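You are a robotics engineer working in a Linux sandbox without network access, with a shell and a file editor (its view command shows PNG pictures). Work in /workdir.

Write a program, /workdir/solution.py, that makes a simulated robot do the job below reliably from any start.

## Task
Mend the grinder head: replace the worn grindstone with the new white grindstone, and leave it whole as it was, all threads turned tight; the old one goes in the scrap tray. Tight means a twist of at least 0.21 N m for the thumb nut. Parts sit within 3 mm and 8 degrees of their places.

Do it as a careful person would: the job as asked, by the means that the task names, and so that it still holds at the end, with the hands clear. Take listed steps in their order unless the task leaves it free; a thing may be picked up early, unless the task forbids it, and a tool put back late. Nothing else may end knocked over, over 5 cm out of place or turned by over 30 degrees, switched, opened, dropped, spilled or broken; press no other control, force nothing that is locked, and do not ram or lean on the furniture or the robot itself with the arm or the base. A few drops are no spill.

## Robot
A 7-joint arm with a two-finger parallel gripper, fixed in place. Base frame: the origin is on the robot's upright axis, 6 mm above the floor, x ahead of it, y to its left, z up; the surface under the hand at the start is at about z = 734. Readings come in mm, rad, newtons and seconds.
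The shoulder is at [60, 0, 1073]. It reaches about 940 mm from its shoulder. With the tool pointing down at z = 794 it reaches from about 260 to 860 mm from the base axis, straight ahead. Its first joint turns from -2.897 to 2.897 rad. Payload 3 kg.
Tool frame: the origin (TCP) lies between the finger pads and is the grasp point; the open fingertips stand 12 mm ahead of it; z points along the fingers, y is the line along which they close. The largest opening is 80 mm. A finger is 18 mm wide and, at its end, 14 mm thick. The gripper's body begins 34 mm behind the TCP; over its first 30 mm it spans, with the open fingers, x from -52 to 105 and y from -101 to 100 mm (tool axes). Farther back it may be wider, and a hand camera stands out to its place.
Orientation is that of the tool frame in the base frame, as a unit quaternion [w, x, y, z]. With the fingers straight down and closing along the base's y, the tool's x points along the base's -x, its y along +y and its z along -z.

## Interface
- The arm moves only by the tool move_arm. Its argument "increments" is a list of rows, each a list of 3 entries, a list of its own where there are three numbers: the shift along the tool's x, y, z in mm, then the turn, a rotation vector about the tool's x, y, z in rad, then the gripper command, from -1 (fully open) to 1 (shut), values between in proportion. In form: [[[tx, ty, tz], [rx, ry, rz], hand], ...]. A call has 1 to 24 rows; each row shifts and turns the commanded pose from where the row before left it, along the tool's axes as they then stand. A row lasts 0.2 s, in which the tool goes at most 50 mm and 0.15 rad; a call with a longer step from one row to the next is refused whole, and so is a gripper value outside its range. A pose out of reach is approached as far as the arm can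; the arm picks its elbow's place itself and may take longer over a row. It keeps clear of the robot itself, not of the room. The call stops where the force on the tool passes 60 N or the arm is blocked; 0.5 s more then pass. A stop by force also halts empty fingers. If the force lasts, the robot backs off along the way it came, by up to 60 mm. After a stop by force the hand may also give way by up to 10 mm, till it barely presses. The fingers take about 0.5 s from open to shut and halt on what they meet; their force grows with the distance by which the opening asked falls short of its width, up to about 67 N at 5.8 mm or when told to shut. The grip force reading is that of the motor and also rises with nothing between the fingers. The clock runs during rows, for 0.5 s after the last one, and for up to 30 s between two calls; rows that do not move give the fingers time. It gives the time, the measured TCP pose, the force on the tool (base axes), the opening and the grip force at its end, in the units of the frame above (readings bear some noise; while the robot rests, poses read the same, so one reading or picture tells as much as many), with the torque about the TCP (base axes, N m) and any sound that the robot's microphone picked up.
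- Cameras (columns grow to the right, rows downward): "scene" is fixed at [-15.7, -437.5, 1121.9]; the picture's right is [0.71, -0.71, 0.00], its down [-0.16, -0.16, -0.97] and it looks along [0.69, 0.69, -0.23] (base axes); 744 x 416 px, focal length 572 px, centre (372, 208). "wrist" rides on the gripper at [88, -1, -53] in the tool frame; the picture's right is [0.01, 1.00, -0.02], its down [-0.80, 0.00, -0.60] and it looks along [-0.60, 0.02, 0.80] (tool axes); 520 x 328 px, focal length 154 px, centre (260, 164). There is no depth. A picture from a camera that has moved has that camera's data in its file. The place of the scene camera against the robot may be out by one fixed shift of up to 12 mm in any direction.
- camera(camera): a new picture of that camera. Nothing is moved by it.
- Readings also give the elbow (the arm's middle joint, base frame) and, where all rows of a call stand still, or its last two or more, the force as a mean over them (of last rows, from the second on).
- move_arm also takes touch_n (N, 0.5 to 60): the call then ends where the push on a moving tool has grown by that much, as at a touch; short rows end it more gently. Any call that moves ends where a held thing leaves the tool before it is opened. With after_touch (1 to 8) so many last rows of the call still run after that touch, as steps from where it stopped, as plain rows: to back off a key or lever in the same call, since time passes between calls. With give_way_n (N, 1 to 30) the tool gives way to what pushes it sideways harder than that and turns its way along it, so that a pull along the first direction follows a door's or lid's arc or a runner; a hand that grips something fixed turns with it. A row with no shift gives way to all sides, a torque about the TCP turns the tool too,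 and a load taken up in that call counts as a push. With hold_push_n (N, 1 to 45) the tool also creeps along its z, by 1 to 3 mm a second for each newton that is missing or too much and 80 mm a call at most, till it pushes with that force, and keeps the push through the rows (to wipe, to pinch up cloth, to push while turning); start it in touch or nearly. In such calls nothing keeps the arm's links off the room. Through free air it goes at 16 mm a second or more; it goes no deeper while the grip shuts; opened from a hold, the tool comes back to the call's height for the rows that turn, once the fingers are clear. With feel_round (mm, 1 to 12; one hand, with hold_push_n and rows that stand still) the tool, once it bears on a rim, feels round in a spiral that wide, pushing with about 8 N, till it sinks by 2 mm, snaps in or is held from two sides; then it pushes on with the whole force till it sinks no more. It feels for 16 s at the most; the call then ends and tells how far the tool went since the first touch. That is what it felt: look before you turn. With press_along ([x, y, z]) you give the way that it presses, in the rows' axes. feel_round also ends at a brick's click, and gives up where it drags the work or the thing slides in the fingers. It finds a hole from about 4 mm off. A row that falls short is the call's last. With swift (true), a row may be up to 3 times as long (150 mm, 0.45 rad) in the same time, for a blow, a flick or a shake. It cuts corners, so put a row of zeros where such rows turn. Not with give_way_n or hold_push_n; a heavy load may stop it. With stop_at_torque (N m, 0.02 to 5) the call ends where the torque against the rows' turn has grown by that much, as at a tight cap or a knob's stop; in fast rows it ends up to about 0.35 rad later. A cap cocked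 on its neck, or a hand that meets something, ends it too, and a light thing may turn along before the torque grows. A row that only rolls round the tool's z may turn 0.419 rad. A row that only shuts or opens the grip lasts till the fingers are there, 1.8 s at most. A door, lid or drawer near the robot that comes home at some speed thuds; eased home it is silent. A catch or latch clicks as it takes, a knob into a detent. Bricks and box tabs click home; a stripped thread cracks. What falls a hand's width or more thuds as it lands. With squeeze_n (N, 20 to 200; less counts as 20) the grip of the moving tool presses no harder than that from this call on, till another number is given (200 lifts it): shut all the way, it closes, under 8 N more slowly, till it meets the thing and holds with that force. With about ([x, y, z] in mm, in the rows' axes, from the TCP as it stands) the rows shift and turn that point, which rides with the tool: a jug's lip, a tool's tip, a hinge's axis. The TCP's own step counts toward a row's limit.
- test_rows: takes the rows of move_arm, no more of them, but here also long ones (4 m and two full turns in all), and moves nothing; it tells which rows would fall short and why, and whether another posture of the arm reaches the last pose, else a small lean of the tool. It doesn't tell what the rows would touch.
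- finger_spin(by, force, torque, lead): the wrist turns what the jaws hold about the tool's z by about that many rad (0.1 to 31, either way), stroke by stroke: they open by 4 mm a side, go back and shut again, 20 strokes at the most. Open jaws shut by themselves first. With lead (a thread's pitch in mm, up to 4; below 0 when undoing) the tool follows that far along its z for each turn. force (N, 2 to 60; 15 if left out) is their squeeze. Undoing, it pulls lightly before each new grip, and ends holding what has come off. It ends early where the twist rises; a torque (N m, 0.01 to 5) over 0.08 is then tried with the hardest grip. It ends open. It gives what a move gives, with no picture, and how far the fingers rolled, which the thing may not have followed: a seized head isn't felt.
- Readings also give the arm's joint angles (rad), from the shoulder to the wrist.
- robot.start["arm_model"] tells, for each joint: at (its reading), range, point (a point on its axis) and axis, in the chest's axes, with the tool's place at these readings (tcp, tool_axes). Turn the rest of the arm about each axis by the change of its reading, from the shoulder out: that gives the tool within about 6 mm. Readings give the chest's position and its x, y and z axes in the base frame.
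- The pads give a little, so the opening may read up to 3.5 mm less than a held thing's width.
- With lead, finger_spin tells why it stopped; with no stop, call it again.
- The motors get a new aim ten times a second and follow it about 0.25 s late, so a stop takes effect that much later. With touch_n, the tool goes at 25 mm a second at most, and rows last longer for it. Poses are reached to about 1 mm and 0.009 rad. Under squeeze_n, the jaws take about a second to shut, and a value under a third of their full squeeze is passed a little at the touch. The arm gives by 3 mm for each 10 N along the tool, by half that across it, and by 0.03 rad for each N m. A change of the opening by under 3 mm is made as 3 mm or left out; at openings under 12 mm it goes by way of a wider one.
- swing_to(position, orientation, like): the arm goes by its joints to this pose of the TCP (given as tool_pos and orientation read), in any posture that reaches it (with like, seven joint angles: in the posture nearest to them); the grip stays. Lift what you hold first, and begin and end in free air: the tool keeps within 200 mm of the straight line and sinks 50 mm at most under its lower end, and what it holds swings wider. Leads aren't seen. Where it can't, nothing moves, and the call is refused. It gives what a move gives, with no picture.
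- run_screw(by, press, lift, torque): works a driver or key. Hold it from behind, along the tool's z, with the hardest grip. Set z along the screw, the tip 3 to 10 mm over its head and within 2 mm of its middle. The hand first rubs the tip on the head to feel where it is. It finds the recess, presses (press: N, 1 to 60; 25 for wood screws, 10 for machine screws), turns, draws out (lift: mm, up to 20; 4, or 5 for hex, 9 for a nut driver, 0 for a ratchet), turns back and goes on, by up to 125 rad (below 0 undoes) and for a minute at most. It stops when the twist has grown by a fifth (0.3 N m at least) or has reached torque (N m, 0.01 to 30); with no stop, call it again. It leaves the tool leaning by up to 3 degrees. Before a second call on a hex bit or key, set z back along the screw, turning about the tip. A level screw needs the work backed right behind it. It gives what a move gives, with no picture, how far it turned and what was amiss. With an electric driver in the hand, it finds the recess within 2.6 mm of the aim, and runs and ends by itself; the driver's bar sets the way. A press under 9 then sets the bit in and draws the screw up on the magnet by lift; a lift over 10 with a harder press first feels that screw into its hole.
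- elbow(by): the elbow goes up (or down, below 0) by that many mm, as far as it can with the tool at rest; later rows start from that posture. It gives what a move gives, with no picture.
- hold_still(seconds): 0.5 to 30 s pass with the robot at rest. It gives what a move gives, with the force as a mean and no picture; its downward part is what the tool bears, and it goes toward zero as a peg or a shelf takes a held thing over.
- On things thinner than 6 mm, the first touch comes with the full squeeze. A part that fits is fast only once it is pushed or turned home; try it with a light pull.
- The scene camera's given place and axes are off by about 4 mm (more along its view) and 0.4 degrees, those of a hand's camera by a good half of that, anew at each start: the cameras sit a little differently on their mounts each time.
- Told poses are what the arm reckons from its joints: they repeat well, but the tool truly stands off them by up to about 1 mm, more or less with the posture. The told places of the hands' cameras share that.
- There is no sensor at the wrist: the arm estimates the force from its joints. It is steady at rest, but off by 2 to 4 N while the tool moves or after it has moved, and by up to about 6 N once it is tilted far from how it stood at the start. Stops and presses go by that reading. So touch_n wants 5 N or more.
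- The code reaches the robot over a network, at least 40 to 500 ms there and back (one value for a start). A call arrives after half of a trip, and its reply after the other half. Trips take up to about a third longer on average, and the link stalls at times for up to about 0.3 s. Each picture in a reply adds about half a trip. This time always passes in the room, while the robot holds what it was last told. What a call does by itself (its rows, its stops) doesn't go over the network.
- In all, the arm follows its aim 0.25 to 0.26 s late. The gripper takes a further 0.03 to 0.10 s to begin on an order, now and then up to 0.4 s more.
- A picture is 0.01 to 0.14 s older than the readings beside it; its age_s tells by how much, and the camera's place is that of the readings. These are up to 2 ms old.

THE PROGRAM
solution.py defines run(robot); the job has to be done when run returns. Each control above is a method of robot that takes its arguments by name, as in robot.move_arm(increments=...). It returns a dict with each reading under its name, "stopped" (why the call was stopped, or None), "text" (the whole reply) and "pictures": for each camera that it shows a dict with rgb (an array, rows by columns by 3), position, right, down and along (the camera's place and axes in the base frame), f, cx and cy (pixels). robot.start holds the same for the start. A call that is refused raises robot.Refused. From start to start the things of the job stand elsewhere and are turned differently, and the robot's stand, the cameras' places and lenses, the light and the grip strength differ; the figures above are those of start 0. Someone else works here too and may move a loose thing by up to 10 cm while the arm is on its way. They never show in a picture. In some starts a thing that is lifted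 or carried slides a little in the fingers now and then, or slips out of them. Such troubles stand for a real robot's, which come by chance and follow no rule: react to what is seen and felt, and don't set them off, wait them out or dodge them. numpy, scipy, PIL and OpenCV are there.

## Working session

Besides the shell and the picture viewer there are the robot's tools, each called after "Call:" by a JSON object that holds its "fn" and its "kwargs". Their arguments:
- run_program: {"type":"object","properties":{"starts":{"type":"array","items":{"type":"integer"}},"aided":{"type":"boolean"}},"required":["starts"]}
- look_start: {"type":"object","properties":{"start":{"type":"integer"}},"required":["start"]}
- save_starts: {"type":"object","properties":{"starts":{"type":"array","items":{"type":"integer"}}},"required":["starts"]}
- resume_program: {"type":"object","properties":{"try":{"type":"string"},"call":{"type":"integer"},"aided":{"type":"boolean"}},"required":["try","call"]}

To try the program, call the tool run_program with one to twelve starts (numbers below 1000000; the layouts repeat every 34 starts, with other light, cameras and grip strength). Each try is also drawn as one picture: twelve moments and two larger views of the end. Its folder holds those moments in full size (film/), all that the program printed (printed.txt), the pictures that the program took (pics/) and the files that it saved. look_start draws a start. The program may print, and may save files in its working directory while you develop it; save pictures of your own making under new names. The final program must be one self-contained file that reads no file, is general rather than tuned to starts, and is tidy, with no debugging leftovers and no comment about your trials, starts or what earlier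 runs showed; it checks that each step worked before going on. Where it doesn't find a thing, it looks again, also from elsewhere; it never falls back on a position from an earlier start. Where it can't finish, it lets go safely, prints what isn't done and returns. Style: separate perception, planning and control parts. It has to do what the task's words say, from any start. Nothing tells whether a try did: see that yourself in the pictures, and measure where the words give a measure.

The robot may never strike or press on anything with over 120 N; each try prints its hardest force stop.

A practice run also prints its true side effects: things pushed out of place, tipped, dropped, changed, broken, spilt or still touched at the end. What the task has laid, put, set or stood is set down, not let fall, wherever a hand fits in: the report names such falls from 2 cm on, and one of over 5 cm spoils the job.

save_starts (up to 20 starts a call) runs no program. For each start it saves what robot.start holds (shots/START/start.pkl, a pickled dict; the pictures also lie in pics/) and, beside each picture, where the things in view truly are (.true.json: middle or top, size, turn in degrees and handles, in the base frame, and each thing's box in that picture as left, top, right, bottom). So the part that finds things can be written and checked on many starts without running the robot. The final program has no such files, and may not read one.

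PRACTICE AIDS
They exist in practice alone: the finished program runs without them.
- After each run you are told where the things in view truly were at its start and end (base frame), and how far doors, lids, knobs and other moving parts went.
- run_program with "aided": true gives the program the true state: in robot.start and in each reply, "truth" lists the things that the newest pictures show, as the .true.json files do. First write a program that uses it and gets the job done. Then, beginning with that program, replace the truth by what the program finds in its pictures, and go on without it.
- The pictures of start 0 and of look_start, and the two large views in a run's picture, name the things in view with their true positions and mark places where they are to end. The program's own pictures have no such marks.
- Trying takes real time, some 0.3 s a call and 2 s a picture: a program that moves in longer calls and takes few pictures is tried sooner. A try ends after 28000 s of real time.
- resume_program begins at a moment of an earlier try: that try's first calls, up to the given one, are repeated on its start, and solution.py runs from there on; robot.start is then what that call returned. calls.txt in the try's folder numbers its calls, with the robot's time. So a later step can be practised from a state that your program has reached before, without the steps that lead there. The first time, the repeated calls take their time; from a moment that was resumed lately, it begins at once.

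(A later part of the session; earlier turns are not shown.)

View /workdir/pics/t.png

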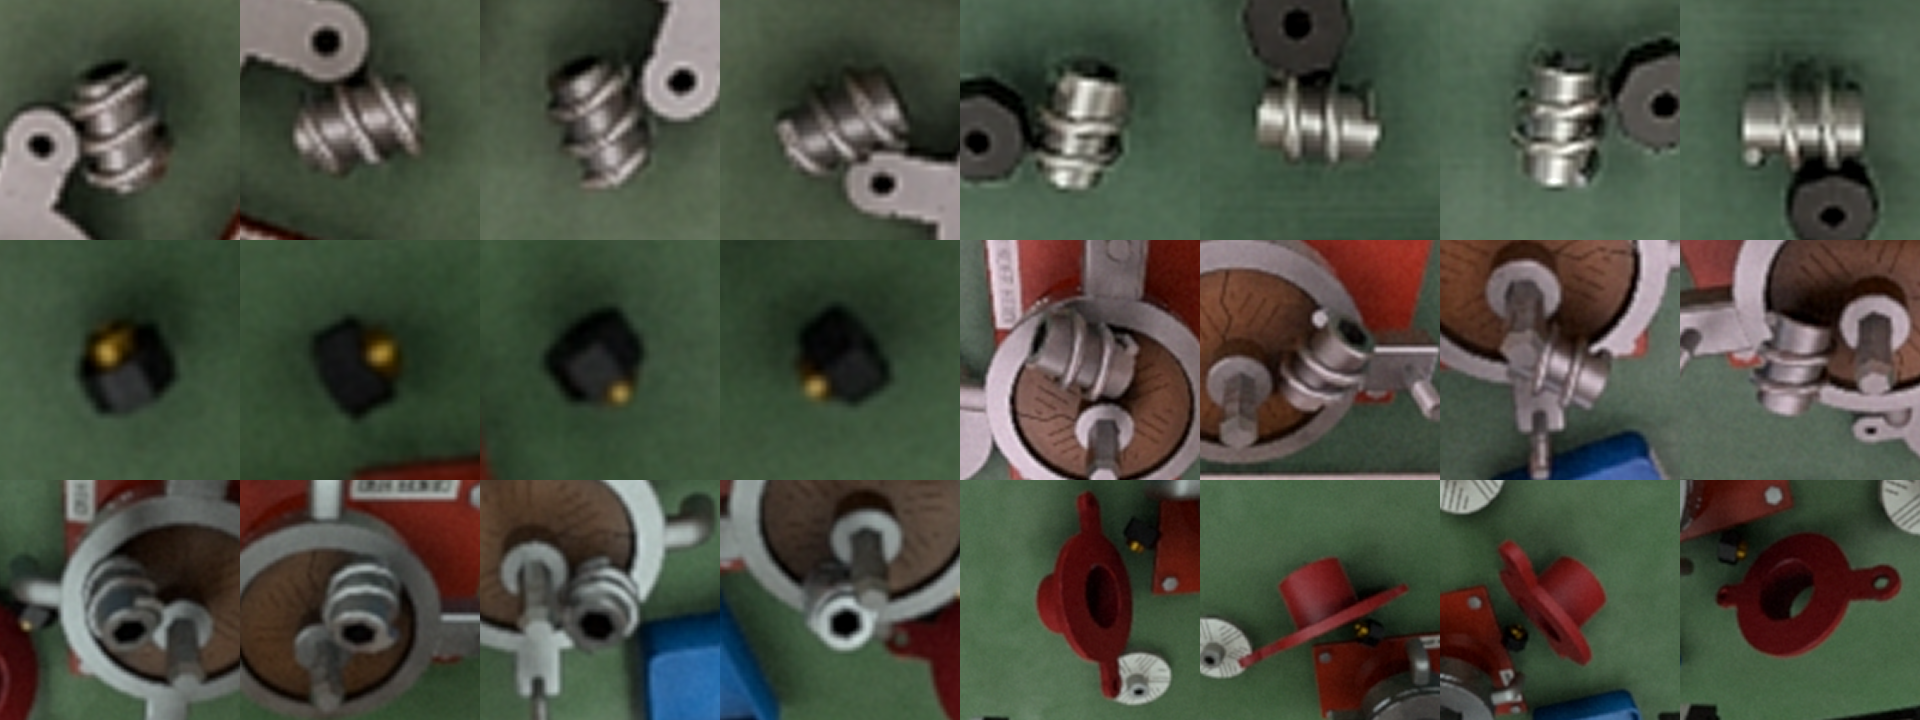

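```bash
cd /workdir && wc -l src/*.py && cat dev/build.sh && cat src/a_geometry.py src/b_parts.py
```

```text
  229 src/a_geometry.py
  163 src/b_parts.py
  376 src/c_view.py
  382 src/d_plan.py
  141 src/e_control.py
  570 src/f_job.py
 1861 total
#!/bin/sh
cd /workdir
cat src/a_geometry.py src/b_parts.py src/c_view.py src/d_plan.py src/e_control.py src/f_job.py "$@" > solution.py
python3 -c "import ast;ast.parse(open('solution.py').read())" && wc -l solution.py
"""Mends the grinder head: strips it, scraps the worn stone, fits the new one, closes it.

Lengths are in mm, angles in rad, poses are 4 x 4 matrices in the base frame.
The file has five parts: geometry, perception, planning, control and the job itself.
"""
from contextlib import suppress
from copy import copy
from dataclasses import dataclass, replace

import cv2
import numpy as np
from scipy import ndimage
from scipy.spatial.distance import cdist
from scipy.spatial.transform import Rotation


class Setback(Exception):
    """A step did not work out."""


# ======================================================================================
# Geometry
# ======================================================================================

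UP = np.array([0.0, 0.0, 1.0])
FINGERTIP = 12.0                 # how far the fingertips stand ahead of the TCP
FULL_GAP = 80.0


def wrap(angle, period=2 * np.pi):
    """The equivalent angle that is nearest to zero."""
    return (angle + period / 2) % period - period / 2


def heading(angle):
    return np.array([np.cos(angle), np.sin(angle), 0.0])


def at_height(point, z):
    return np.array([point[0], point[1], z], float)


def apart(a, b):
    """Level distance between two points."""
    return float(np.hypot(a[0] - b[0], a[1] - b[1]))


def passes_at(start, end, point):
    """How near a level way from start to end comes to a point."""
    way = end[:2] - start[:2]
    share = np.clip((point[:2] - start[:2]) @ way / (way @ way + 1e-9), 0, 1)
    return apart(start[:2] + share * way, point)


def pose(position=(0, 0, 0), turn=(0, 0, 0)):
    """A pose from a position and a rotation vector or matrix."""
    result = np.eye(4)
    turn = np.asarray(turn, float)
    result[:3, :3] = turn if turn.ndim == 2 else Rotation.from_rotvec(turn).as_matrix()
    result[:3, 3] = position
    return result


def upright(position, yaw=0.0):
    return pose(position, (0, 0, yaw))


def hand_pose(position, yaw, lean=0.0):
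    """The tool pointing down, its camera looking towards yaw, its tip leant that way."""
    return upright(position, yaw) @ pose(turn=(0, np.pi - lean, 0))


def inverse(a):
    return pose(-a[:3, :3].T @ a[:3, 3], a[:3, :3].T)


def transform(a, points):
    return np.asarray(points, float) @ a[:3, :3].T + a[:3, 3]


def shifted(a, by):
    return pose(a[:3, 3] + by, a[:3, :3])


def lifted_to(a, z):
    return pose(at_height(a[:3, 3], z), a[:3, :3])


def turn_between(a, b):
    """Rotation vector, in the axes of a, that turns a into b."""
    return Rotation.from_matrix(a[:3, :3].T @ b[:3, :3]).as_rotvec()


def turn_onto(a, b):
    """Rotation vector of the shortest turn from one direction to another."""
    axis = np.cross(a, b)
    sine = np.linalg.norm(axis)
    return axis * np.arctan2(sine, np.dot(a, b)) / (sine + 1e-12)


def yaw_of(a):
    """Heading of a part or of the hand, taken from its y axis, which leaning keeps level."""
    return float(np.arctan2(-a[0, 1], a[1, 1]))


def tilt_of(a):
    return float(np.arccos(np.clip(a[2, 2], -1, 1)))


def turned_about(a, point, turn):
    """A pose after a turn about a point, both given in the base frame."""
    return pose(point, turn) @ shifted(a, -np.asarray(point))


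def spun(a, count):
    """So many poses that differ from a by even turns about its own z axis."""
    return [a @ upright((0, 0, 0), 2 * np.pi * k / count) for k in range(count)]


def all_tilts(step):
    """Poses whose z axes point every way, about a step apart."""
    return [turn @ pose(turn=(tilt, 0, 0)) for tilt in np.linspace(0, np.pi, int(np.pi / step) + 1)
            for turn in spun(np.eye(4), int(2 * np.pi * np.sin(tilt) / step) + 1)]


def circle(radius, z, count):
    a = 2 * np.pi * np.arange(count) / count
    return np.column_stack([radius * np.cos(a), radius * np.sin(a), np.full(count, z)])


def level_grid(half_width, step):
    """Level offsets that fill a disc."""
    line = np.arange(-(half_width // step), half_width // step + 1) * step
    x, y = (v.ravel() for v in np.meshgrid(line, line))
    return np.column_stack([x, y, np.zeros_like(x)])[np.hypot(x, y) <= half_width + step / 2]


class Shape:
    """The edges by which a thing is recognised, and the upright cylinders that hide them."""

    SPACING = 2.5

    def __init__(self):
        self.points = np.zeros((0, 3))
        self.tangents = np.zeros((0, 3))
        self.solids = []
        self.flanks = []

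    def _add(self, points, tangents):
        self.points = np.vstack([self.points, points])
        self.tangents = np.vstack([self.tangents, tangents])
        return self

    def arc(self, radius, z, x=0.0, y=0.0, middle=0.0, span=2 * np.pi):
        count = max(int(span * 3), int(radius * span / self.SPACING))
        a = middle + span * ((np.arange(count) + 0.5) / count - 0.5)
        return self._add(
            np.column_stack([x + radius * np.cos(a), y + radius * np.sin(a), z + 0 * a]),
            np.column_stack([-np.sin(a), np.cos(a), 0 * a]))

    def line(self, start, end, spacing=SPACING):
        start, way = np.array(start, float), np.subtract(end, start)
        length = np.linalg.norm(way)
        count = max(4, int(length / spacing))
        share = (np.arange(count) + 1) / (count + 1)
        return self._add(start + np.outer(share, way), np.tile(way / length, (count, 1)))

    def helix(self, radius, bottom, top, turns):
        a = 2 * np.pi * turns * np.linspace(0, 1, int(2 * np.pi * abs(turns) * radius / self.SPACING))
        climb = (top - bottom) / a[-1]
        return self._add(
            np.column_stack([radius * np.cos(a), radius * np.sin(a), bottom + climb * a]),
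            np.column_stack([-np.sin(a), np.cos(a), climb / radius + 0 * a]))

    def polygon(self, sides, radius, z, first_corner, spacing=SPACING):
        corners = [radius * heading(first_corner + 2 * np.pi * k / sides) + z * UP
                   for k in range(sides + 1)]
        for start, end in zip(corners, corners[1:]):
            self.line(start, end, spacing)
        return self

    def solid(self, radius, bottom, top, x=0.0, y=0.0, flanks=False):
        self.solids.append((x, y, radius, bottom, top))
        if flanks:
            self.flanks.append(self.solids[-1])
        return self

    def include(self, other, z=0.0):
        """Adds another shape that stands at a height."""
        self.solids += [(x, y, r, low + z, high + z) for x, y, r, low, high in other.solids]
        self.flanks += [(x, y, r, low + z, high + z) for x, y, r, low, high in other.flanks]
        return self._add(other.points + z * UP, other.tangents)

    @property
    def hull(self):
        """Points on the rims of the cylinders."""
        return np.vstack([circle(radius, z, 24) + (x, y, 0)
                          for x, y, radius, *ends in self.solids for z in ends])

    def seen_from(self, eye):
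        """Edge points and tangents that are in sight of an eye given in the shape's frame."""
        points, tangents = [self.points], [self.tangents]
        for x, y, radius, bottom, top in self.flanks:
            distance = apart(eye, (x, y))
            if distance > 1.5 * radius:
                heights = np.arange(bottom + 1.5, top - 1, self.SPACING)
                for side in (-1, 1):
                    a = np.arctan2(eye[1] - y, eye[0] - x) + side * np.arccos(radius / distance)
                    points.append((x, y, 0) + radius * heading(a) + np.outer(heights, UP))
                    tangents.append(np.tile(UP, (len(heights), 1)))
        points, tangents = np.vstack(points), np.vstack(tangents)
        shown = ~self.hides(points, eye)
        return points[shown], tangents[shown]

    def hides(self, points, eye, margin=-0.4):
        ray = eye - points
        rise = np.where(np.abs(ray[:, 2]) < 1e-6, 1e-6, ray[:, 2])
        run = np.sum(ray[:, :2] ** 2, axis=1) + 1e-9
        hidden = np.zeros(len(points), bool)
        for x, y, radius, bottom, top in self.solids:
            ends = (np.array([[bottom - margin], [top + margin]]) - points[:, 2]) / rise
            enter, leave = np.clip(np.sort(ends, axis=0), 0, 1)
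            offset = points[:, :2] - (x, y)
            nearest = np.clip(-np.sum(offset * ray[:, :2], axis=1) / run, enter, leave)
            miss = np.linalg.norm(offset + nearest[:, None] * ray[:, :2], axis=1)
            hidden |= (leave > enter) & (miss < radius + margin)
        return hidden


# ======================================================================================
# The grinder's parts, at scale 1, with x along the line through the two studs
# ======================================================================================

STUD_OFFSET = 70.85
STUD_TOP = 100.6
SHAFT_TOP = 114.0
FLANGE_RADIUS = 51.6
EAR_RADIUS = 11.2
EAR_NECK = 10.2
TRAY_FLOOR = 4.0


def redness(rgb):
    return (rgb[..., 0] - rgb[..., 1:].max(-1)) / (rgb.sum(-1) + 30)


def red(rgb):
    return np.clip((redness(rgb) - 0.17) / 0.1, 0, 1)


def blue(rgb):
    return np.clip(((rgb[..., 2] - rgb[..., 0]) / (rgb.sum(-1) + 30) - 0.08) / 0.08, 0, 1)


def bright(rgb):
    return np.log(rgb.min(-1) + 10)


def dark(rgb):
    return -np.log(rgb.max(-1) + 10)


@dataclass(frozen=True)
class Patch:
    """A level ring on a thing that has more of some tint than a wider circle round it."""
    tint: object
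    inner: float
    outer: float
    around: float
    z: float


@dataclass(frozen=True, eq=False)
class Handle:
    """Where a part that has fallen over can be gripped; the jaws close along the y of a pose."""
    poses: list
    width: float
    hinges: bool = False         # the part swivels easily in such a grip


@dataclass(frozen=True, eq=False)
class Kind:
    shape: Shape                 # what shows of it when it stands upright
    patch: Patch
    symmetry: int                # in so many ways round it looks and fits the same
    radius: float
    height: float
    seat: float = 0.0            # height of its foot over the table when it is mounted
    entry: float = 0.0           # height of the shaft or studs that it slides over
    width: float = 0.0           # where it is gripped
    grip: tuple = (0.0, 0.0)     # TCP over its foot: a height that scales, and a fixed offset
    underside: Shape = Shape()   # what else shows when it lies in some other way
    handles: tuple = ()
    reversible: bool = False     # it is the same from either end


def flange_outline(z):
    """The edge of the round flange with two pierced ears that the cover and the plate share."""
    shape = Shape()
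    a, b = np.arcsin(EAR_NECK / FLANGE_RADIUS), np.arcsin(EAR_NECK / EAR_RADIUS)
    for side in (-1, 1):
        x = side * STUD_OFFSET
        shape.arc(FLANGE_RADIUS, z, middle=side * np.pi / 2, span=np.pi - 2 * a)
        shape.arc(EAR_RADIUS, z, x, middle=np.pi * (side < 0), span=2 * np.pi - 2 * b)
        shape.arc(3.8, z, x)
        for y in (-EAR_NECK, EAR_NECK):
            shape.line((side * FLANGE_RADIUS * np.cos(a), y, z),
                       (x - side * EAR_RADIUS * np.cos(b), y, z))
    return shape


def flange_shape(top):
    shape = flange_outline(top).solid(FLANGE_RADIUS, top - 7, top)
    for side in (-1, 1):
        shape.solid(EAR_RADIUS, top - 7, top, side * STUD_OFFSET)
        shape.solid(EAR_NECK, top - 7, top, side * 56)
    return shape


def ears(z):
    return Handle([pose((side * STUD_OFFSET, 0, z)) for side in (-1, 1)], 2 * EAR_RADIUS, True)


def rim(radius, z, thickness):
    pinch = pose((radius, 0, z), (np.pi / 2, 0, 0))
    return Handle([turn @ pinch for turn in spun(np.eye(4), 24)], thickness)


def stone_shape(furrows=()):
    shape = Shape().arc(40.5, 11.3).arc(11.9, 28.8).polygon(6, 6.6, 28.8, np.pi / 2)
    for turn in spun(pose((0, 0, 11.3)), 6):
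        for y, start, end in furrows:
            for bank in (y - 0.8, y + 0.8):
                shape.line(*transform(turn, [(start, bank, 0), (end, bank, 0)]), spacing=5)
    return shape.solid(40.5, 0, 11.3).solid(11.9, 11.3, 28.8)


def body_shape():
    """What stays bolted to the table: foot plate, bowl, spout, lugs, studs and shaft."""
    shape = Shape()
    corners = [(95.3 * x, 61.3 * y, 6.7) for x, y in ((1, 1), (-1, 1), (-1, -1), (1, -1))]
    for k in range(4):
        shape.line(corners[k - 1], corners[k])
    shape.solid(40, 0, 44).solid(FLANGE_RADIUS, 44, 70.7).solid(6, 70.7, SHAFT_TOP)
    shape.solid(9, 28, 66, y=-80).solid(9, 48, 66, y=-62)
    for side in (-1, 1):
        shape.solid(14, 56, 70.7, side * 72).solid(12, 56, 70.7, side * 56)
        shape.solid(3.7, 70.7, STUD_TOP, side * STUD_OFFSET)
    return shape


COVER = Kind(
    flange_shape(7.3).arc(28.2, 49.7).arc(24.7, 49.7).solid(28.2, 7.3, 49.7, flanks=True),
    Patch(red, 30, 46, 90, 7.3), symmetry=2, radius=82, height=49.7,
    seat=78.4, entry=SHAFT_TOP + 3, width=56.3, grip=(49.7, -14),
    underside=flange_outline(0).arc(24.7, 0), handles=(ears(3.7),))
PLATE = Kind(
    flange_shape(12.7).arc(24.3, 30).arc(17.6, 30).solid(24.3, 12.7, 30).solid(40, 0, 5.7),
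    Patch(dark, 0, 14, 21, 30), symmetry=2, radius=82, height=30,
    seat=65.7, entry=SHAFT_TOP + 3, width=47.6, grip=(12.7, 14),
    underside=flange_outline(5.7).arc(40, 0).arc(17.6, 0), handles=(ears(9.2),))
AUGER = Kind(
    Shape().polygon(6, 6.7, 34.6, np.pi / 2, 1).arc(9.8, 34.6).arc(9.8, 0)
    .solid(9.8, 0, 34.6).solid(13.5, 4, 30.6),
    Patch(dark, 0, 4.5, 8.7, 34.6), symmetry=6, radius=14, height=34.6,
    seat=82.3, entry=SHAFT_TOP, width=28.3, grip=(34.6, -9),
    underside=Shape().polygon(6, 6.7, 0, np.pi / 2, 1).helix(14, 3, 31.6, 2.5), reversible=True)
WHITE_STONE = Kind(
    stone_shape([(0, 14, 38.6), (5.8, 15.7, 38.2), (11.6, 19, 36.5), (17.4, 22.7, 33.9)]),
    Patch(bright, 20, 36, 56, 11.3), symmetry=6, radius=40.5, height=28.8,
    seat=53.7, entry=SHAFT_TOP, width=24.1, grip=(60.3, -32),
    underside=Shape().arc(40.5, 0).polygon(6, 6.6, 0, np.pi / 2, 1), handles=(rim(37, 5.6, 11.3),))
DISTANT_STONE = replace(WHITE_STONE, shape=stone_shape())
WORN_STONE = replace(DISTANT_STONE, patch=Patch(dark, 0, 4.5, 9.3, 28.8))
NUT = Kind(
    Shape().polygon(8, 14.5, 21.2, 0).polygon(8, 14.5, 7, 0).arc(3.3, 21.2)
    .solid(13.8, 7, 21.2).solid(9, 0, 7),
    Patch(dark, 0, 12, 32, 14), symmetry=8, radius=15, height=21.2,
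    seat=85.7, entry=STUD_TOP, width=28.8, grip=(21.2, -6),
    underside=Shape().arc(9, 0).arc(3.3, 0).solid(9, 0, 7, flanks=True))
TRAY = Kind(
    Shape().polygon(4, 90, 30, np.pi / 4).polygon(4, 86, 1, np.pi / 4),
    Patch(blue, 20, 52, 105, 18), symmetry=4, radius=92, height=32)

BODY = body_shape()
HEAD = Kind(
    body_shape().include(COVER.shape, z=COVER.seat)
    .solid(15, 86, 110, STUD_OFFSET).solid(15, 86, 110, -STUD_OFFSET),
    Patch(red, 30, 46, 135, COVER.seat + 7), symmetry=1, radius=100,
    height=COVER.seat + COVER.height)
```

```bash
cd /workdir && cat src/c_view.py
```

```text
# ======================================================================================
# Perception
# ======================================================================================

MOUNT_PLAY = (2.0, 2.0, 3.5, 0.006, 0.006, 0.006)     # of the wrist camera on its bracket
ON_TABLE = (2.0, 2.0, 0, 0, 0, 0.1)                   # the freedom of a part that stands


def sample(image, pixels):
    """Interpolated values of an image with channels; zero outside it."""
    flat = np.nan_to_num(pixels.reshape(-1, 2)).T[::-1]
    values = [ndimage.map_coordinates(image[..., k], flat, order=1)
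              for k in range(image.shape[2])]
    return np.stack(values, axis=-1).reshape(pixels.shape[:-1] + (image.shape[2],))


class View:
    """One picture, with its camera and, for the wrist camera, the hand that shows in it."""

    def __init__(self, picture, tool, gap=FULL_GAP):
        axes = np.column_stack([picture["right"], picture["down"], picture["along"]])
        self.camera = self.told = pose(picture["position"], Rotation.from_matrix(axes).as_matrix())
        self.focal = picture["f"]
        self.centre = np.array([picture["cx"], picture["cy"]]) - 0.5
        self.tool, self.gap = tool, gap
        self.screens = []        # shape, pose and scale of things that may hide others
        self.colour = cv2.GaussianBlur(np.asarray(picture["rgb"], np.float32), (0, 0), 0.7)
        dx = cv2.Sobel(self.colour, cv2.CV_32F, 1, 0, scale=1 / 8)
        dy = cv2.Sobel(self.colour, cv2.CV_32F, 0, 1, scale=1 / 8)
        xx, yy, xy = (dx * dx).sum(2), (dy * dy).sum(2), (dx * dy).sum(2)
        self.grain = float(np.percentile(xx + yy, 25)) * 8 + 1.0
        self.slopes = np.dstack([dx, dy])
        # The direction of each edge as a doubled angle, of unit length where it is clear.
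        self.edges = np.dstack([xx - yy, 2 * xy]) / (xx + yy + 2 * self.grain)[..., None]

    def on(self, mount):
        """The same view with its camera as it truly sits on its bracket."""
        view = copy(self)
        view.camera = self.told @ mount
        return view

    @property
    def eye(self):
        return self.camera[:3, 3]

    def pixel_size(self, point):
        return max(1.0, (point - self.eye) @ self.camera[:3, 2]) / self.focal

    def project(self, points, camera=None):
        camera = self.camera if camera is None else camera
        local = (points - camera[:3, 3]) @ camera[:3, :3]
        return self.centre + self.focal * local[..., :2] / np.maximum(local[..., 2:], 1.0)

    def project_edges(self, points, tangents):
        """Pixels of edge points, and the unit normals of the edges there."""
        pixels = self.project(points)
        along = self.project(points + 0.2 * tangents) - pixels
        along /= np.linalg.norm(along, axis=-1, keepdims=True) + 1e-12
        return pixels, np.stack([-along[..., 1], along[..., 0]], axis=-1)

    def colour_at(self, points):
        return sample(self.colour, self.project(points))

    def shows(self, points, margin=-1.0):
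        """Which points are within the picture and behind neither the hand nor a screen."""
        pixels = self.project(points)
        size = np.array(self.colour.shape[1::-1])
        shown = np.all((pixels > 3) & (pixels < size - 4), axis=-1)
        to_tool = inverse(self.tool)
        eye = transform(to_tool, self.eye)
        ray = transform(to_tool, points) - eye + 1e-9
        for low, high in self._hand_boxes():
            a, b = (np.array(low) - eye) / ray, (np.array(high) - eye) / ray
            enter, leave = np.minimum(a, b).max(-1), np.maximum(a, b).min(-1)
            shown &= ~((enter < leave) & (enter < 1) & (leave > 0))
        for shape, place, scale in self.screens:
            local, eye = (transform(inverse(place), p) / scale for p in (points, self.eye))
            shown &= ~shape.hides(local.reshape(-1, 3), eye, margin).reshape(shown.shape)
        return shown

    def _hand_boxes(self):
        half = self.gap / 2
        boxes = [((-35, -105, -120), (33, 105, -34))]
        for side in (-1, 1):
            boxes.append(((-10, side * (half - 1), -10), (11, side * (half + 16), 13)))
            boxes.append(((-11, side * (half + 5), -40), (12, side * (half + 27), -8)))
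        return boxes

    def outline(self, shape, place, scale):
        """The edges of a shape at a pose that this picture shows, in the shape's frame."""
        points, tangents = shape.seen_from(transform(inverse(place), self.eye) / scale)
        shown = self.shows(transform(place, points * scale))
        return points[shown], tangents[shown]

    def agreement(self, pixels, normals, edges=None):
        """Near 1 where the picture has a clear edge with that normal, near 0 where it has none."""
        edges = self.edges if edges is None else edges
        column = np.clip(np.rint(pixels[..., 0]), 0, edges.shape[1] - 1).astype(int)
        row = np.clip(np.rint(pixels[..., 1]), 0, edges.shape[0] - 1).astype(int)
        found = edges[row, column]
        nx, ny = normals[..., 0], normals[..., 1]
        return found[..., 0] * (nx * nx - ny * ny) + found[..., 1] * 2 * nx * ny

    def nearest_edges(self, pixels, normals, reach):
        """For each point, the offset along its normal to the likeliest edge, and a weight."""
        step = 0.5
        offsets = np.arange(-reach - step, reach + 1.5 * step, step)
        slopes = sample(self.slopes, pixels[:, None] + offsets[:, None] * normals[:, None])
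        nx, ny = normals[:, 0, None, None], normals[:, 1, None, None]
        across = np.sum((slopes[..., :3] * nx + slopes[..., 3:] * ny) ** 2, axis=2)
        total = np.sum(slopes ** 2, axis=2)
        clear = (np.clip(2 * across - total, 0, None) / (total + self.grain))[:, 1:-1]
        strength = np.sqrt(across)
        before, here, after = strength[:, :-2], strength[:, 1:-1], strength[:, 2:]
        peak = (here >= before) & (here > after)
        merit = peak * clear * np.sqrt(here) * np.exp(-(offsets[1:-1] / reach) ** 2)
        best = np.arange(len(pixels)), merit.argmax(1)
        bend = np.minimum(before[best] - 2 * here[best] + after[best], -1e-6)
        fine = np.clip(0.5 * (before[best] - after[best]) / bend, -0.5, 0.5)
        return offsets[1:-1][best[1]] + step * fine, (peak * clear)[best]


@dataclass
class Sighting:
    place: np.ndarray
    scale: float
    quality: float               # share of the expected edges that the pictures show
    mount: np.ndarray = None     # how the camera truly sits against its assumed pose


def fit_shape(views, shape, guess, scale, freedom, frame=None, scale_freedom=0.0,
              mount_freedom=(0,) * 6, reaches=(3, 2.5, 2, 2, 1.5, 1.5)):
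    """Moves a shape from a guessed pose till its edges lie on those of the pictures.

    freedom tells how far it may be off along and about the axes of frame (or its own);
    mount_freedom tells the same for the camera on its bracket.
    """
    frame = guess if frame is None else frame
    within = inverse(frame) @ guess
    spread = np.concatenate([freedom, [scale_freedom], mount_freedom])
    free = np.flatnonzero(spread)

    def unpack(state):
        v = np.zeros(len(spread))
        v[free] = state * spread[free]
        return frame @ pose(v[:3], v[3:6]) @ within, scale * (1 + v[6]), pose(v[7:10], v[10:])

    state, quality = np.zeros(len(free)), 0.0
    for reach in reaches:
        trials = [unpack(state + nudge) for nudge in [0, *(1e-3 * np.eye(len(free)))]]
        place, size, _ = trials[0]
        matrix, pull, matches = np.eye(len(free)), -state, []
        for view in views:
            points, tangents = view.outline(shape, place, size)
            if len(points) < 8:
                continue
            _, normals = view.project_edges(transform(place, points * size),
                                            tangents @ place[:3, :3].T)
            pixels, *nudged = [view.project(transform(p, points * s), view.camera @ mount)
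                               for p, s, mount in trials]
            jacobian = np.sum((nudged - pixels) * normals, axis=2).T / 1e-3
            offset, clear = view.nearest_edges(pixels, normals, reach)
            weight = 2 * clear / (1 + (offset / (0.35 * reach)) ** 2)
            matrix = matrix + jacobian.T @ (weight[:, None] * jacobian)
            pull = pull + jacobian.T @ (weight * offset)
            matches.append(clear * np.exp(-offset ** 2))
        if not matches:
            return Sighting(guess, scale, 0.0)
        state = state + np.linalg.solve(matrix, pull)
        quality = float(np.concatenate(matches).mean())
    place, size, mount = unpack(state)
    return Sighting(place, size, quality, mount)


def best_places(views, shape, scale, places, shifts, step):
    """Each place after the shift at which the views show its edges best; the best come first."""
    maps = [cv2.GaussianBlur(view.edges, (0, 0),
                             max(0.7, 0.5 * step / view.pixel_size(places[0][:3, 3])))
            for view in views]
    ranking = []
    for place in places:
        scores, count = np.zeros(len(shifts)), 8
        for view, edges in zip(views, maps):
            points, tangents = view.outline(shape, place, scale)
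            points = transform(place, points * scale)
            _, normals = view.project_edges(points, tangents @ place[:3, :3].T)
            scores += view.agreement(view.project(points + shifts[:, None]), normals, edges).sum(1)
            count += len(points)
        ranking.append((-scores.max() / count, shifted(place, shifts[scores.argmax()])))
    return [place for _, place in sorted(ranking, key=lambda entry: entry[0])]


def tint_contrast(view, tint, inside, outside, spots, evenness=0.0):
    """For each spot, how much more of a tint the inside points show than the outside ones."""
    tinted = tint(view.colour)[..., None]
    contrast = np.zeros(len(spots))
    for offsets, sign in ((inside, 1), (outside, -1)):
        points = spots[:, None] + offsets
        shown = view.shows(points)
        share = shown / np.maximum(shown.sum(1, keepdims=True), 1)
        values = sample(tinted, view.project(points))[..., 0]
        mean = np.sum(values * share, axis=1)
        spread = np.sqrt(np.sum((values - mean[:, None]) ** 2 * share, axis=1))
        contrast += np.where(shown.mean(1) > 0.4, sign * mean - evenness * spread, np.nan)
    return contrast


def peaks(spots, scores, least, spacing, count):
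    """The best-scoring spots that lie well apart."""
    scores, found = np.nan_to_num(scores), []
    while len(found) < count and scores.max() > least:
        found.append(spots[scores.argmax()])
        scores[np.linalg.norm(spots - found[-1], axis=1) < spacing] = 0
    return found


def likely_spots(view, kind, scale, near, radius):
    """The few spots round a point where a thing's patch of colour seems to be."""
    patch = kind.patch
    inside = np.vstack([circle(r, patch.z, 12) for r in np.linspace(patch.inner, patch.outer, 3)])
    outside = circle(patch.around, patch.z, 20)
    spots = near + level_grid(radius, max(patch.outer / 8, radius / 120, 1.5))
    contrast = tint_contrast(view, patch.tint, inside * scale, outside * scale, spots, 0.5)
    return peaks(spots, contrast, 0.1, max(patch.around, 25), 8)


def sightings(view, kind, scale, near, radius, yaws=None, sizes=(1.0,)):
    """Fits of a thing that stands upright round a point, the best first."""
    low, high = (0, 2 * np.pi / kind.symmetry) if yaws is None else yaws
    found = []
    for spot in likely_spots(view, kind, scale, near, radius):
        step = max(view.pixel_size(spot), kind.radius / 35)
        turns = [upright(spot, yaw) for yaw in np.arange(low, high, 1.5 * step / kind.radius)]
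        shifts = level_grid(min(0.3 * kind.patch.around, 18) + 2 * step, step)
        for size in sizes:
            guess = best_places([view], kind.shape, scale * size, turns, shifts, step)[0]
            found.append(fit_shape([view], kind.shape, guess, scale * size, (4, 4, 0, 0, 0, 0.1),
                                   scale_freedom=0.03 * (len(sizes) > 1)))
    return sorted(found, key=lambda sighting: -sighting.quality)


def head_spots(views, shoulder, table_z):
    """Spots within the arm's reach that look like the red head from afar, the best first."""
    spots = at_height(shoulder, table_z) + level_grid(950, 10)
    spots = spots[np.linalg.norm(spots[:, :2] - shoulder[:2], axis=1) > 300]
    inside = np.vstack([circle(58, 7, 10), circle(40, 86, 10), circle(22, 105, 5),
                        circle(22, 122, 5)])
    outside = np.vstack([circle(135, 0, 16), circle(110, 70, 8), circle(80, 130, 8)])
    contrasts = np.array([tint_contrast(view, red, inside, outside, spots) for view in views])
    contrast = np.nansum(contrasts, axis=0) / (np.isfinite(contrasts).sum(0) + 0.5)
    return peaks(spots, contrast, 0.2, 200, 3)


def head_in_depth(views, rough):
    """The head from views at two distances, trying several heights for the table under it."""
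    views = [view.on(np.eye(4)) for view in views]
    near, yaw, fits = views[-1], yaw_of(rough.place), []
    for rise in np.arange(-24, 25, 8):
        spot = rough.place[:3, 3] + rise * UP
        for seen in sightings(near, HEAD, 1.0, spot, 40, (yaw - 0.1, yaw + 0.1), (0.97, 1.04))[:1]:
            fits.append(fit_shape(views, HEAD.shape, seen.place, seen.scale, (6, 6, 6, 0, 0, 0.05),
                                  scale_freedom=0.03, mount_freedom=MOUNT_PLAY))
    return max(fits, key=lambda fit: fit.quality, default=None)


def refit_head(views, place, scale, height_freedom=0.0, scale_freedom=0.0):
    """A close fit of the head, and with it of the camera's mount."""
    views = [view.on(np.eye(4)) for view in views]
    return fit_shape(views, HEAD.shape, place, scale, (5, 5, height_freedom, 0, 0, 0.05), None,
                     scale_freedom, MOUNT_PLAY, reaches=(6, 5, 4, 4, 3, 3, 2, 2, 1.5, 1.5))


class TableMap:
    """How much bare table there is round each cell of a grid."""

    CELL = 5

    def __init__(self, view, centre):
        line = np.arange(-500, 501, self.CELL)
        x, y = np.meshgrid(line, line)
        self.cells = centre + np.dstack([x, y, 0 * x])
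        shown = view.shows(self.cells)
        tone = np.log(view.colour_at(self.cells) + 10)
        tone -= np.median(tone[shown & (np.hypot(x, y) < 200)], axis=0)
        shade = tone.mean(-1)
        hue = np.linalg.norm(cv2.blur(tone - shade[..., None], (3, 3)), axis=-1)
        steep = np.linalg.norm(np.gradient(cv2.blur(tone, (3, 3)), axis=(0, 1)), axis=(0, 3))
        plain = shown & (hue < 0.12) & (np.abs(shade) < 0.6) & (steep < 0.09)
        regions, _ = ndimage.label(ndimage.binary_opening(plain, iterations=2))
        bare = regions == np.bincount(regions[regions > 0], minlength=2)[1:].argmax() + 1
        self.room = ndimage.distance_transform_edt(np.pad(bare, 1))[1:-1, 1:-1] * self.CELL

    def distance(self, point):
        return np.linalg.norm(self.cells[..., :2] - point[:2], axis=-1)

    def block(self, spot):
        self.room = np.minimum(self.room, self.distance(spot) - 30)

    def changed_spots(self, before, now, radius):
        """Where a thing of about this radius has come or gone between two like pictures."""
        cells = self.cells + 12 * UP
        shown = before.shows(cells) & now.shows(cells, margin=5)
        change = np.log(now.colour_at(cells) + 10) - np.log(before.colour_at(cells) + 10)
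        change -= np.median(change[shown], axis=0)
        shade = change.mean(-1)
        hue = np.linalg.norm(change - shade[..., None], axis=-1)
        changed = (shown & ((hue > 0.15) | (np.abs(shade) > 0.45))).astype(np.float32)
        share = cv2.GaussianBlur(changed, (0, 0), 0.6 * min(radius, 50) / self.CELL)
        return peaks(self.cells.reshape(-1, 3), share.ravel(), 0.2, max(radius, 40), 12)


def turned_by_bore(views, place, scale):
    """The auger's pose, turned so that it matches the dark corners of its six-sided bore."""
    ring = np.vstack([circle(radius, AUGER.height, 120) for radius in (5.65, 6.15, 6.65)])
    wave = np.exp(6j * np.arctan2(ring[:, 1], ring[:, 0]))
    total = sum(view.colour_at(transform(place, ring * scale)).sum(1) @ wave for view in views)
    return place @ upright((0, 0, 0), np.angle(total) / 6)


def refit(views, kind, scale, guess, freedom, frame=None):
    """A close fit of a part whose pose is known to a few millimetres."""
    seen = fit_shape(views, kind.shape, guess, scale, freedom, frame,
                     reaches=(4, 3, 3, 2, 2, 2, 1.5, 1.5))
    if kind is AUGER:
        seen.place = turned_by_bore(views, seen.place, scale)
    return seen


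def standing_place(views, kind, scale, guess):
    """A close fit of a part on the table; its quality is that in the last of the views."""
    rises = np.outer(np.arange(-3, 3.1, 0.5), UP)
    guess = best_places(views[-1:], kind.shape, scale, [guess], rises, 0.5)[0]
    seen = refit(views, kind, scale, guess, (2, 2, 1.5, 0, 0, 0.1))
    seen.quality = fit_shape(views[-1:], kind.shape, seen.place, scale, ON_TABLE, reaches=(1.5,)).quality
    return seen


def carried_place(view, kind, scale, guess):
    """Where a part hangs between the jaws, in which it may have sunk, swung or turned."""
    tool, freedom = view.tool, (0.5, 0.2, 3, 0, 0.04, 0.05)
    turns = np.arange(0, 0.2, 2.2 / kind.radius)
    places = [tool @ pose(turn=(0, swing, turn)) @ inverse(tool) @ guess
              for swing in np.linspace(-0.24, 0.24, 9) for turn in np.union1d(-turns, turns)]
    slides = np.array([x * tool[:3, 0] + z * tool[:3, 2]
                       for x in (-3, 0, 3) for z in np.arange(-6, 15)])
    slid = best_places([view], kind.shape, scale, places, slides, 1)[0]
    kept, moved = (refit([view], kind, scale, start, freedom, tool) for start in (guess, slid))
    return moved if moved.quality > kept.quality + 0.05 else kept


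def rested(hull, place, floor):
    """A pose raised or lowered till the lowest point of a hull is on the floor."""
    return shifted(place, (floor - transform(place, hull)[:, 2].min()) * UP)


def fallen_place(views, kind, scale, spot, rises=(2,)):
    """The best fit of a part that lies in any way near a spot, at one of these heights over it."""
    shape = Shape().include(kind.shape).include(kind.underside)
    hull, middle = shape.hull * scale, pose(kind.height * scale / 2 * UP)
    step = min(4.0, kind.radius / 6)
    places = [rested(hull, pose(spot) @ tilt @ inverse(middle), spot[2]) for tilt in all_tilts(0.24)]
    shifts = np.vstack([level_grid(10 * step, step) + rise * UP for rise in rises])
    nudges = np.vstack([level_grid(1.5 * step, step / 2) + rise * UP for rise in (-3, 0, 3)])
    fits = []
    for rough in best_places(views, shape, scale, places, shifts, step)[:8]:
        turns = spun(rough, int(6 * kind.radius / step) // 2 | 1)
        guess = best_places(views, shape, scale, turns, nudges, step / 2)[0]
        fits.append(fit_shape(views, shape, guess, scale, (3, 3, 3, 0.15, 0.15, 0.15),
                              guess @ middle, reaches=(4, 3, 3, 2, 2, 2, 1.5, 1.5)))
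    return max(fits, key=lambda fit: fit.quality)


def perched_place(views, kind, scale, seat):
    return fallen_place(views, kind, scale, seat[:3, 3], np.arange(0, 40, 5))
```

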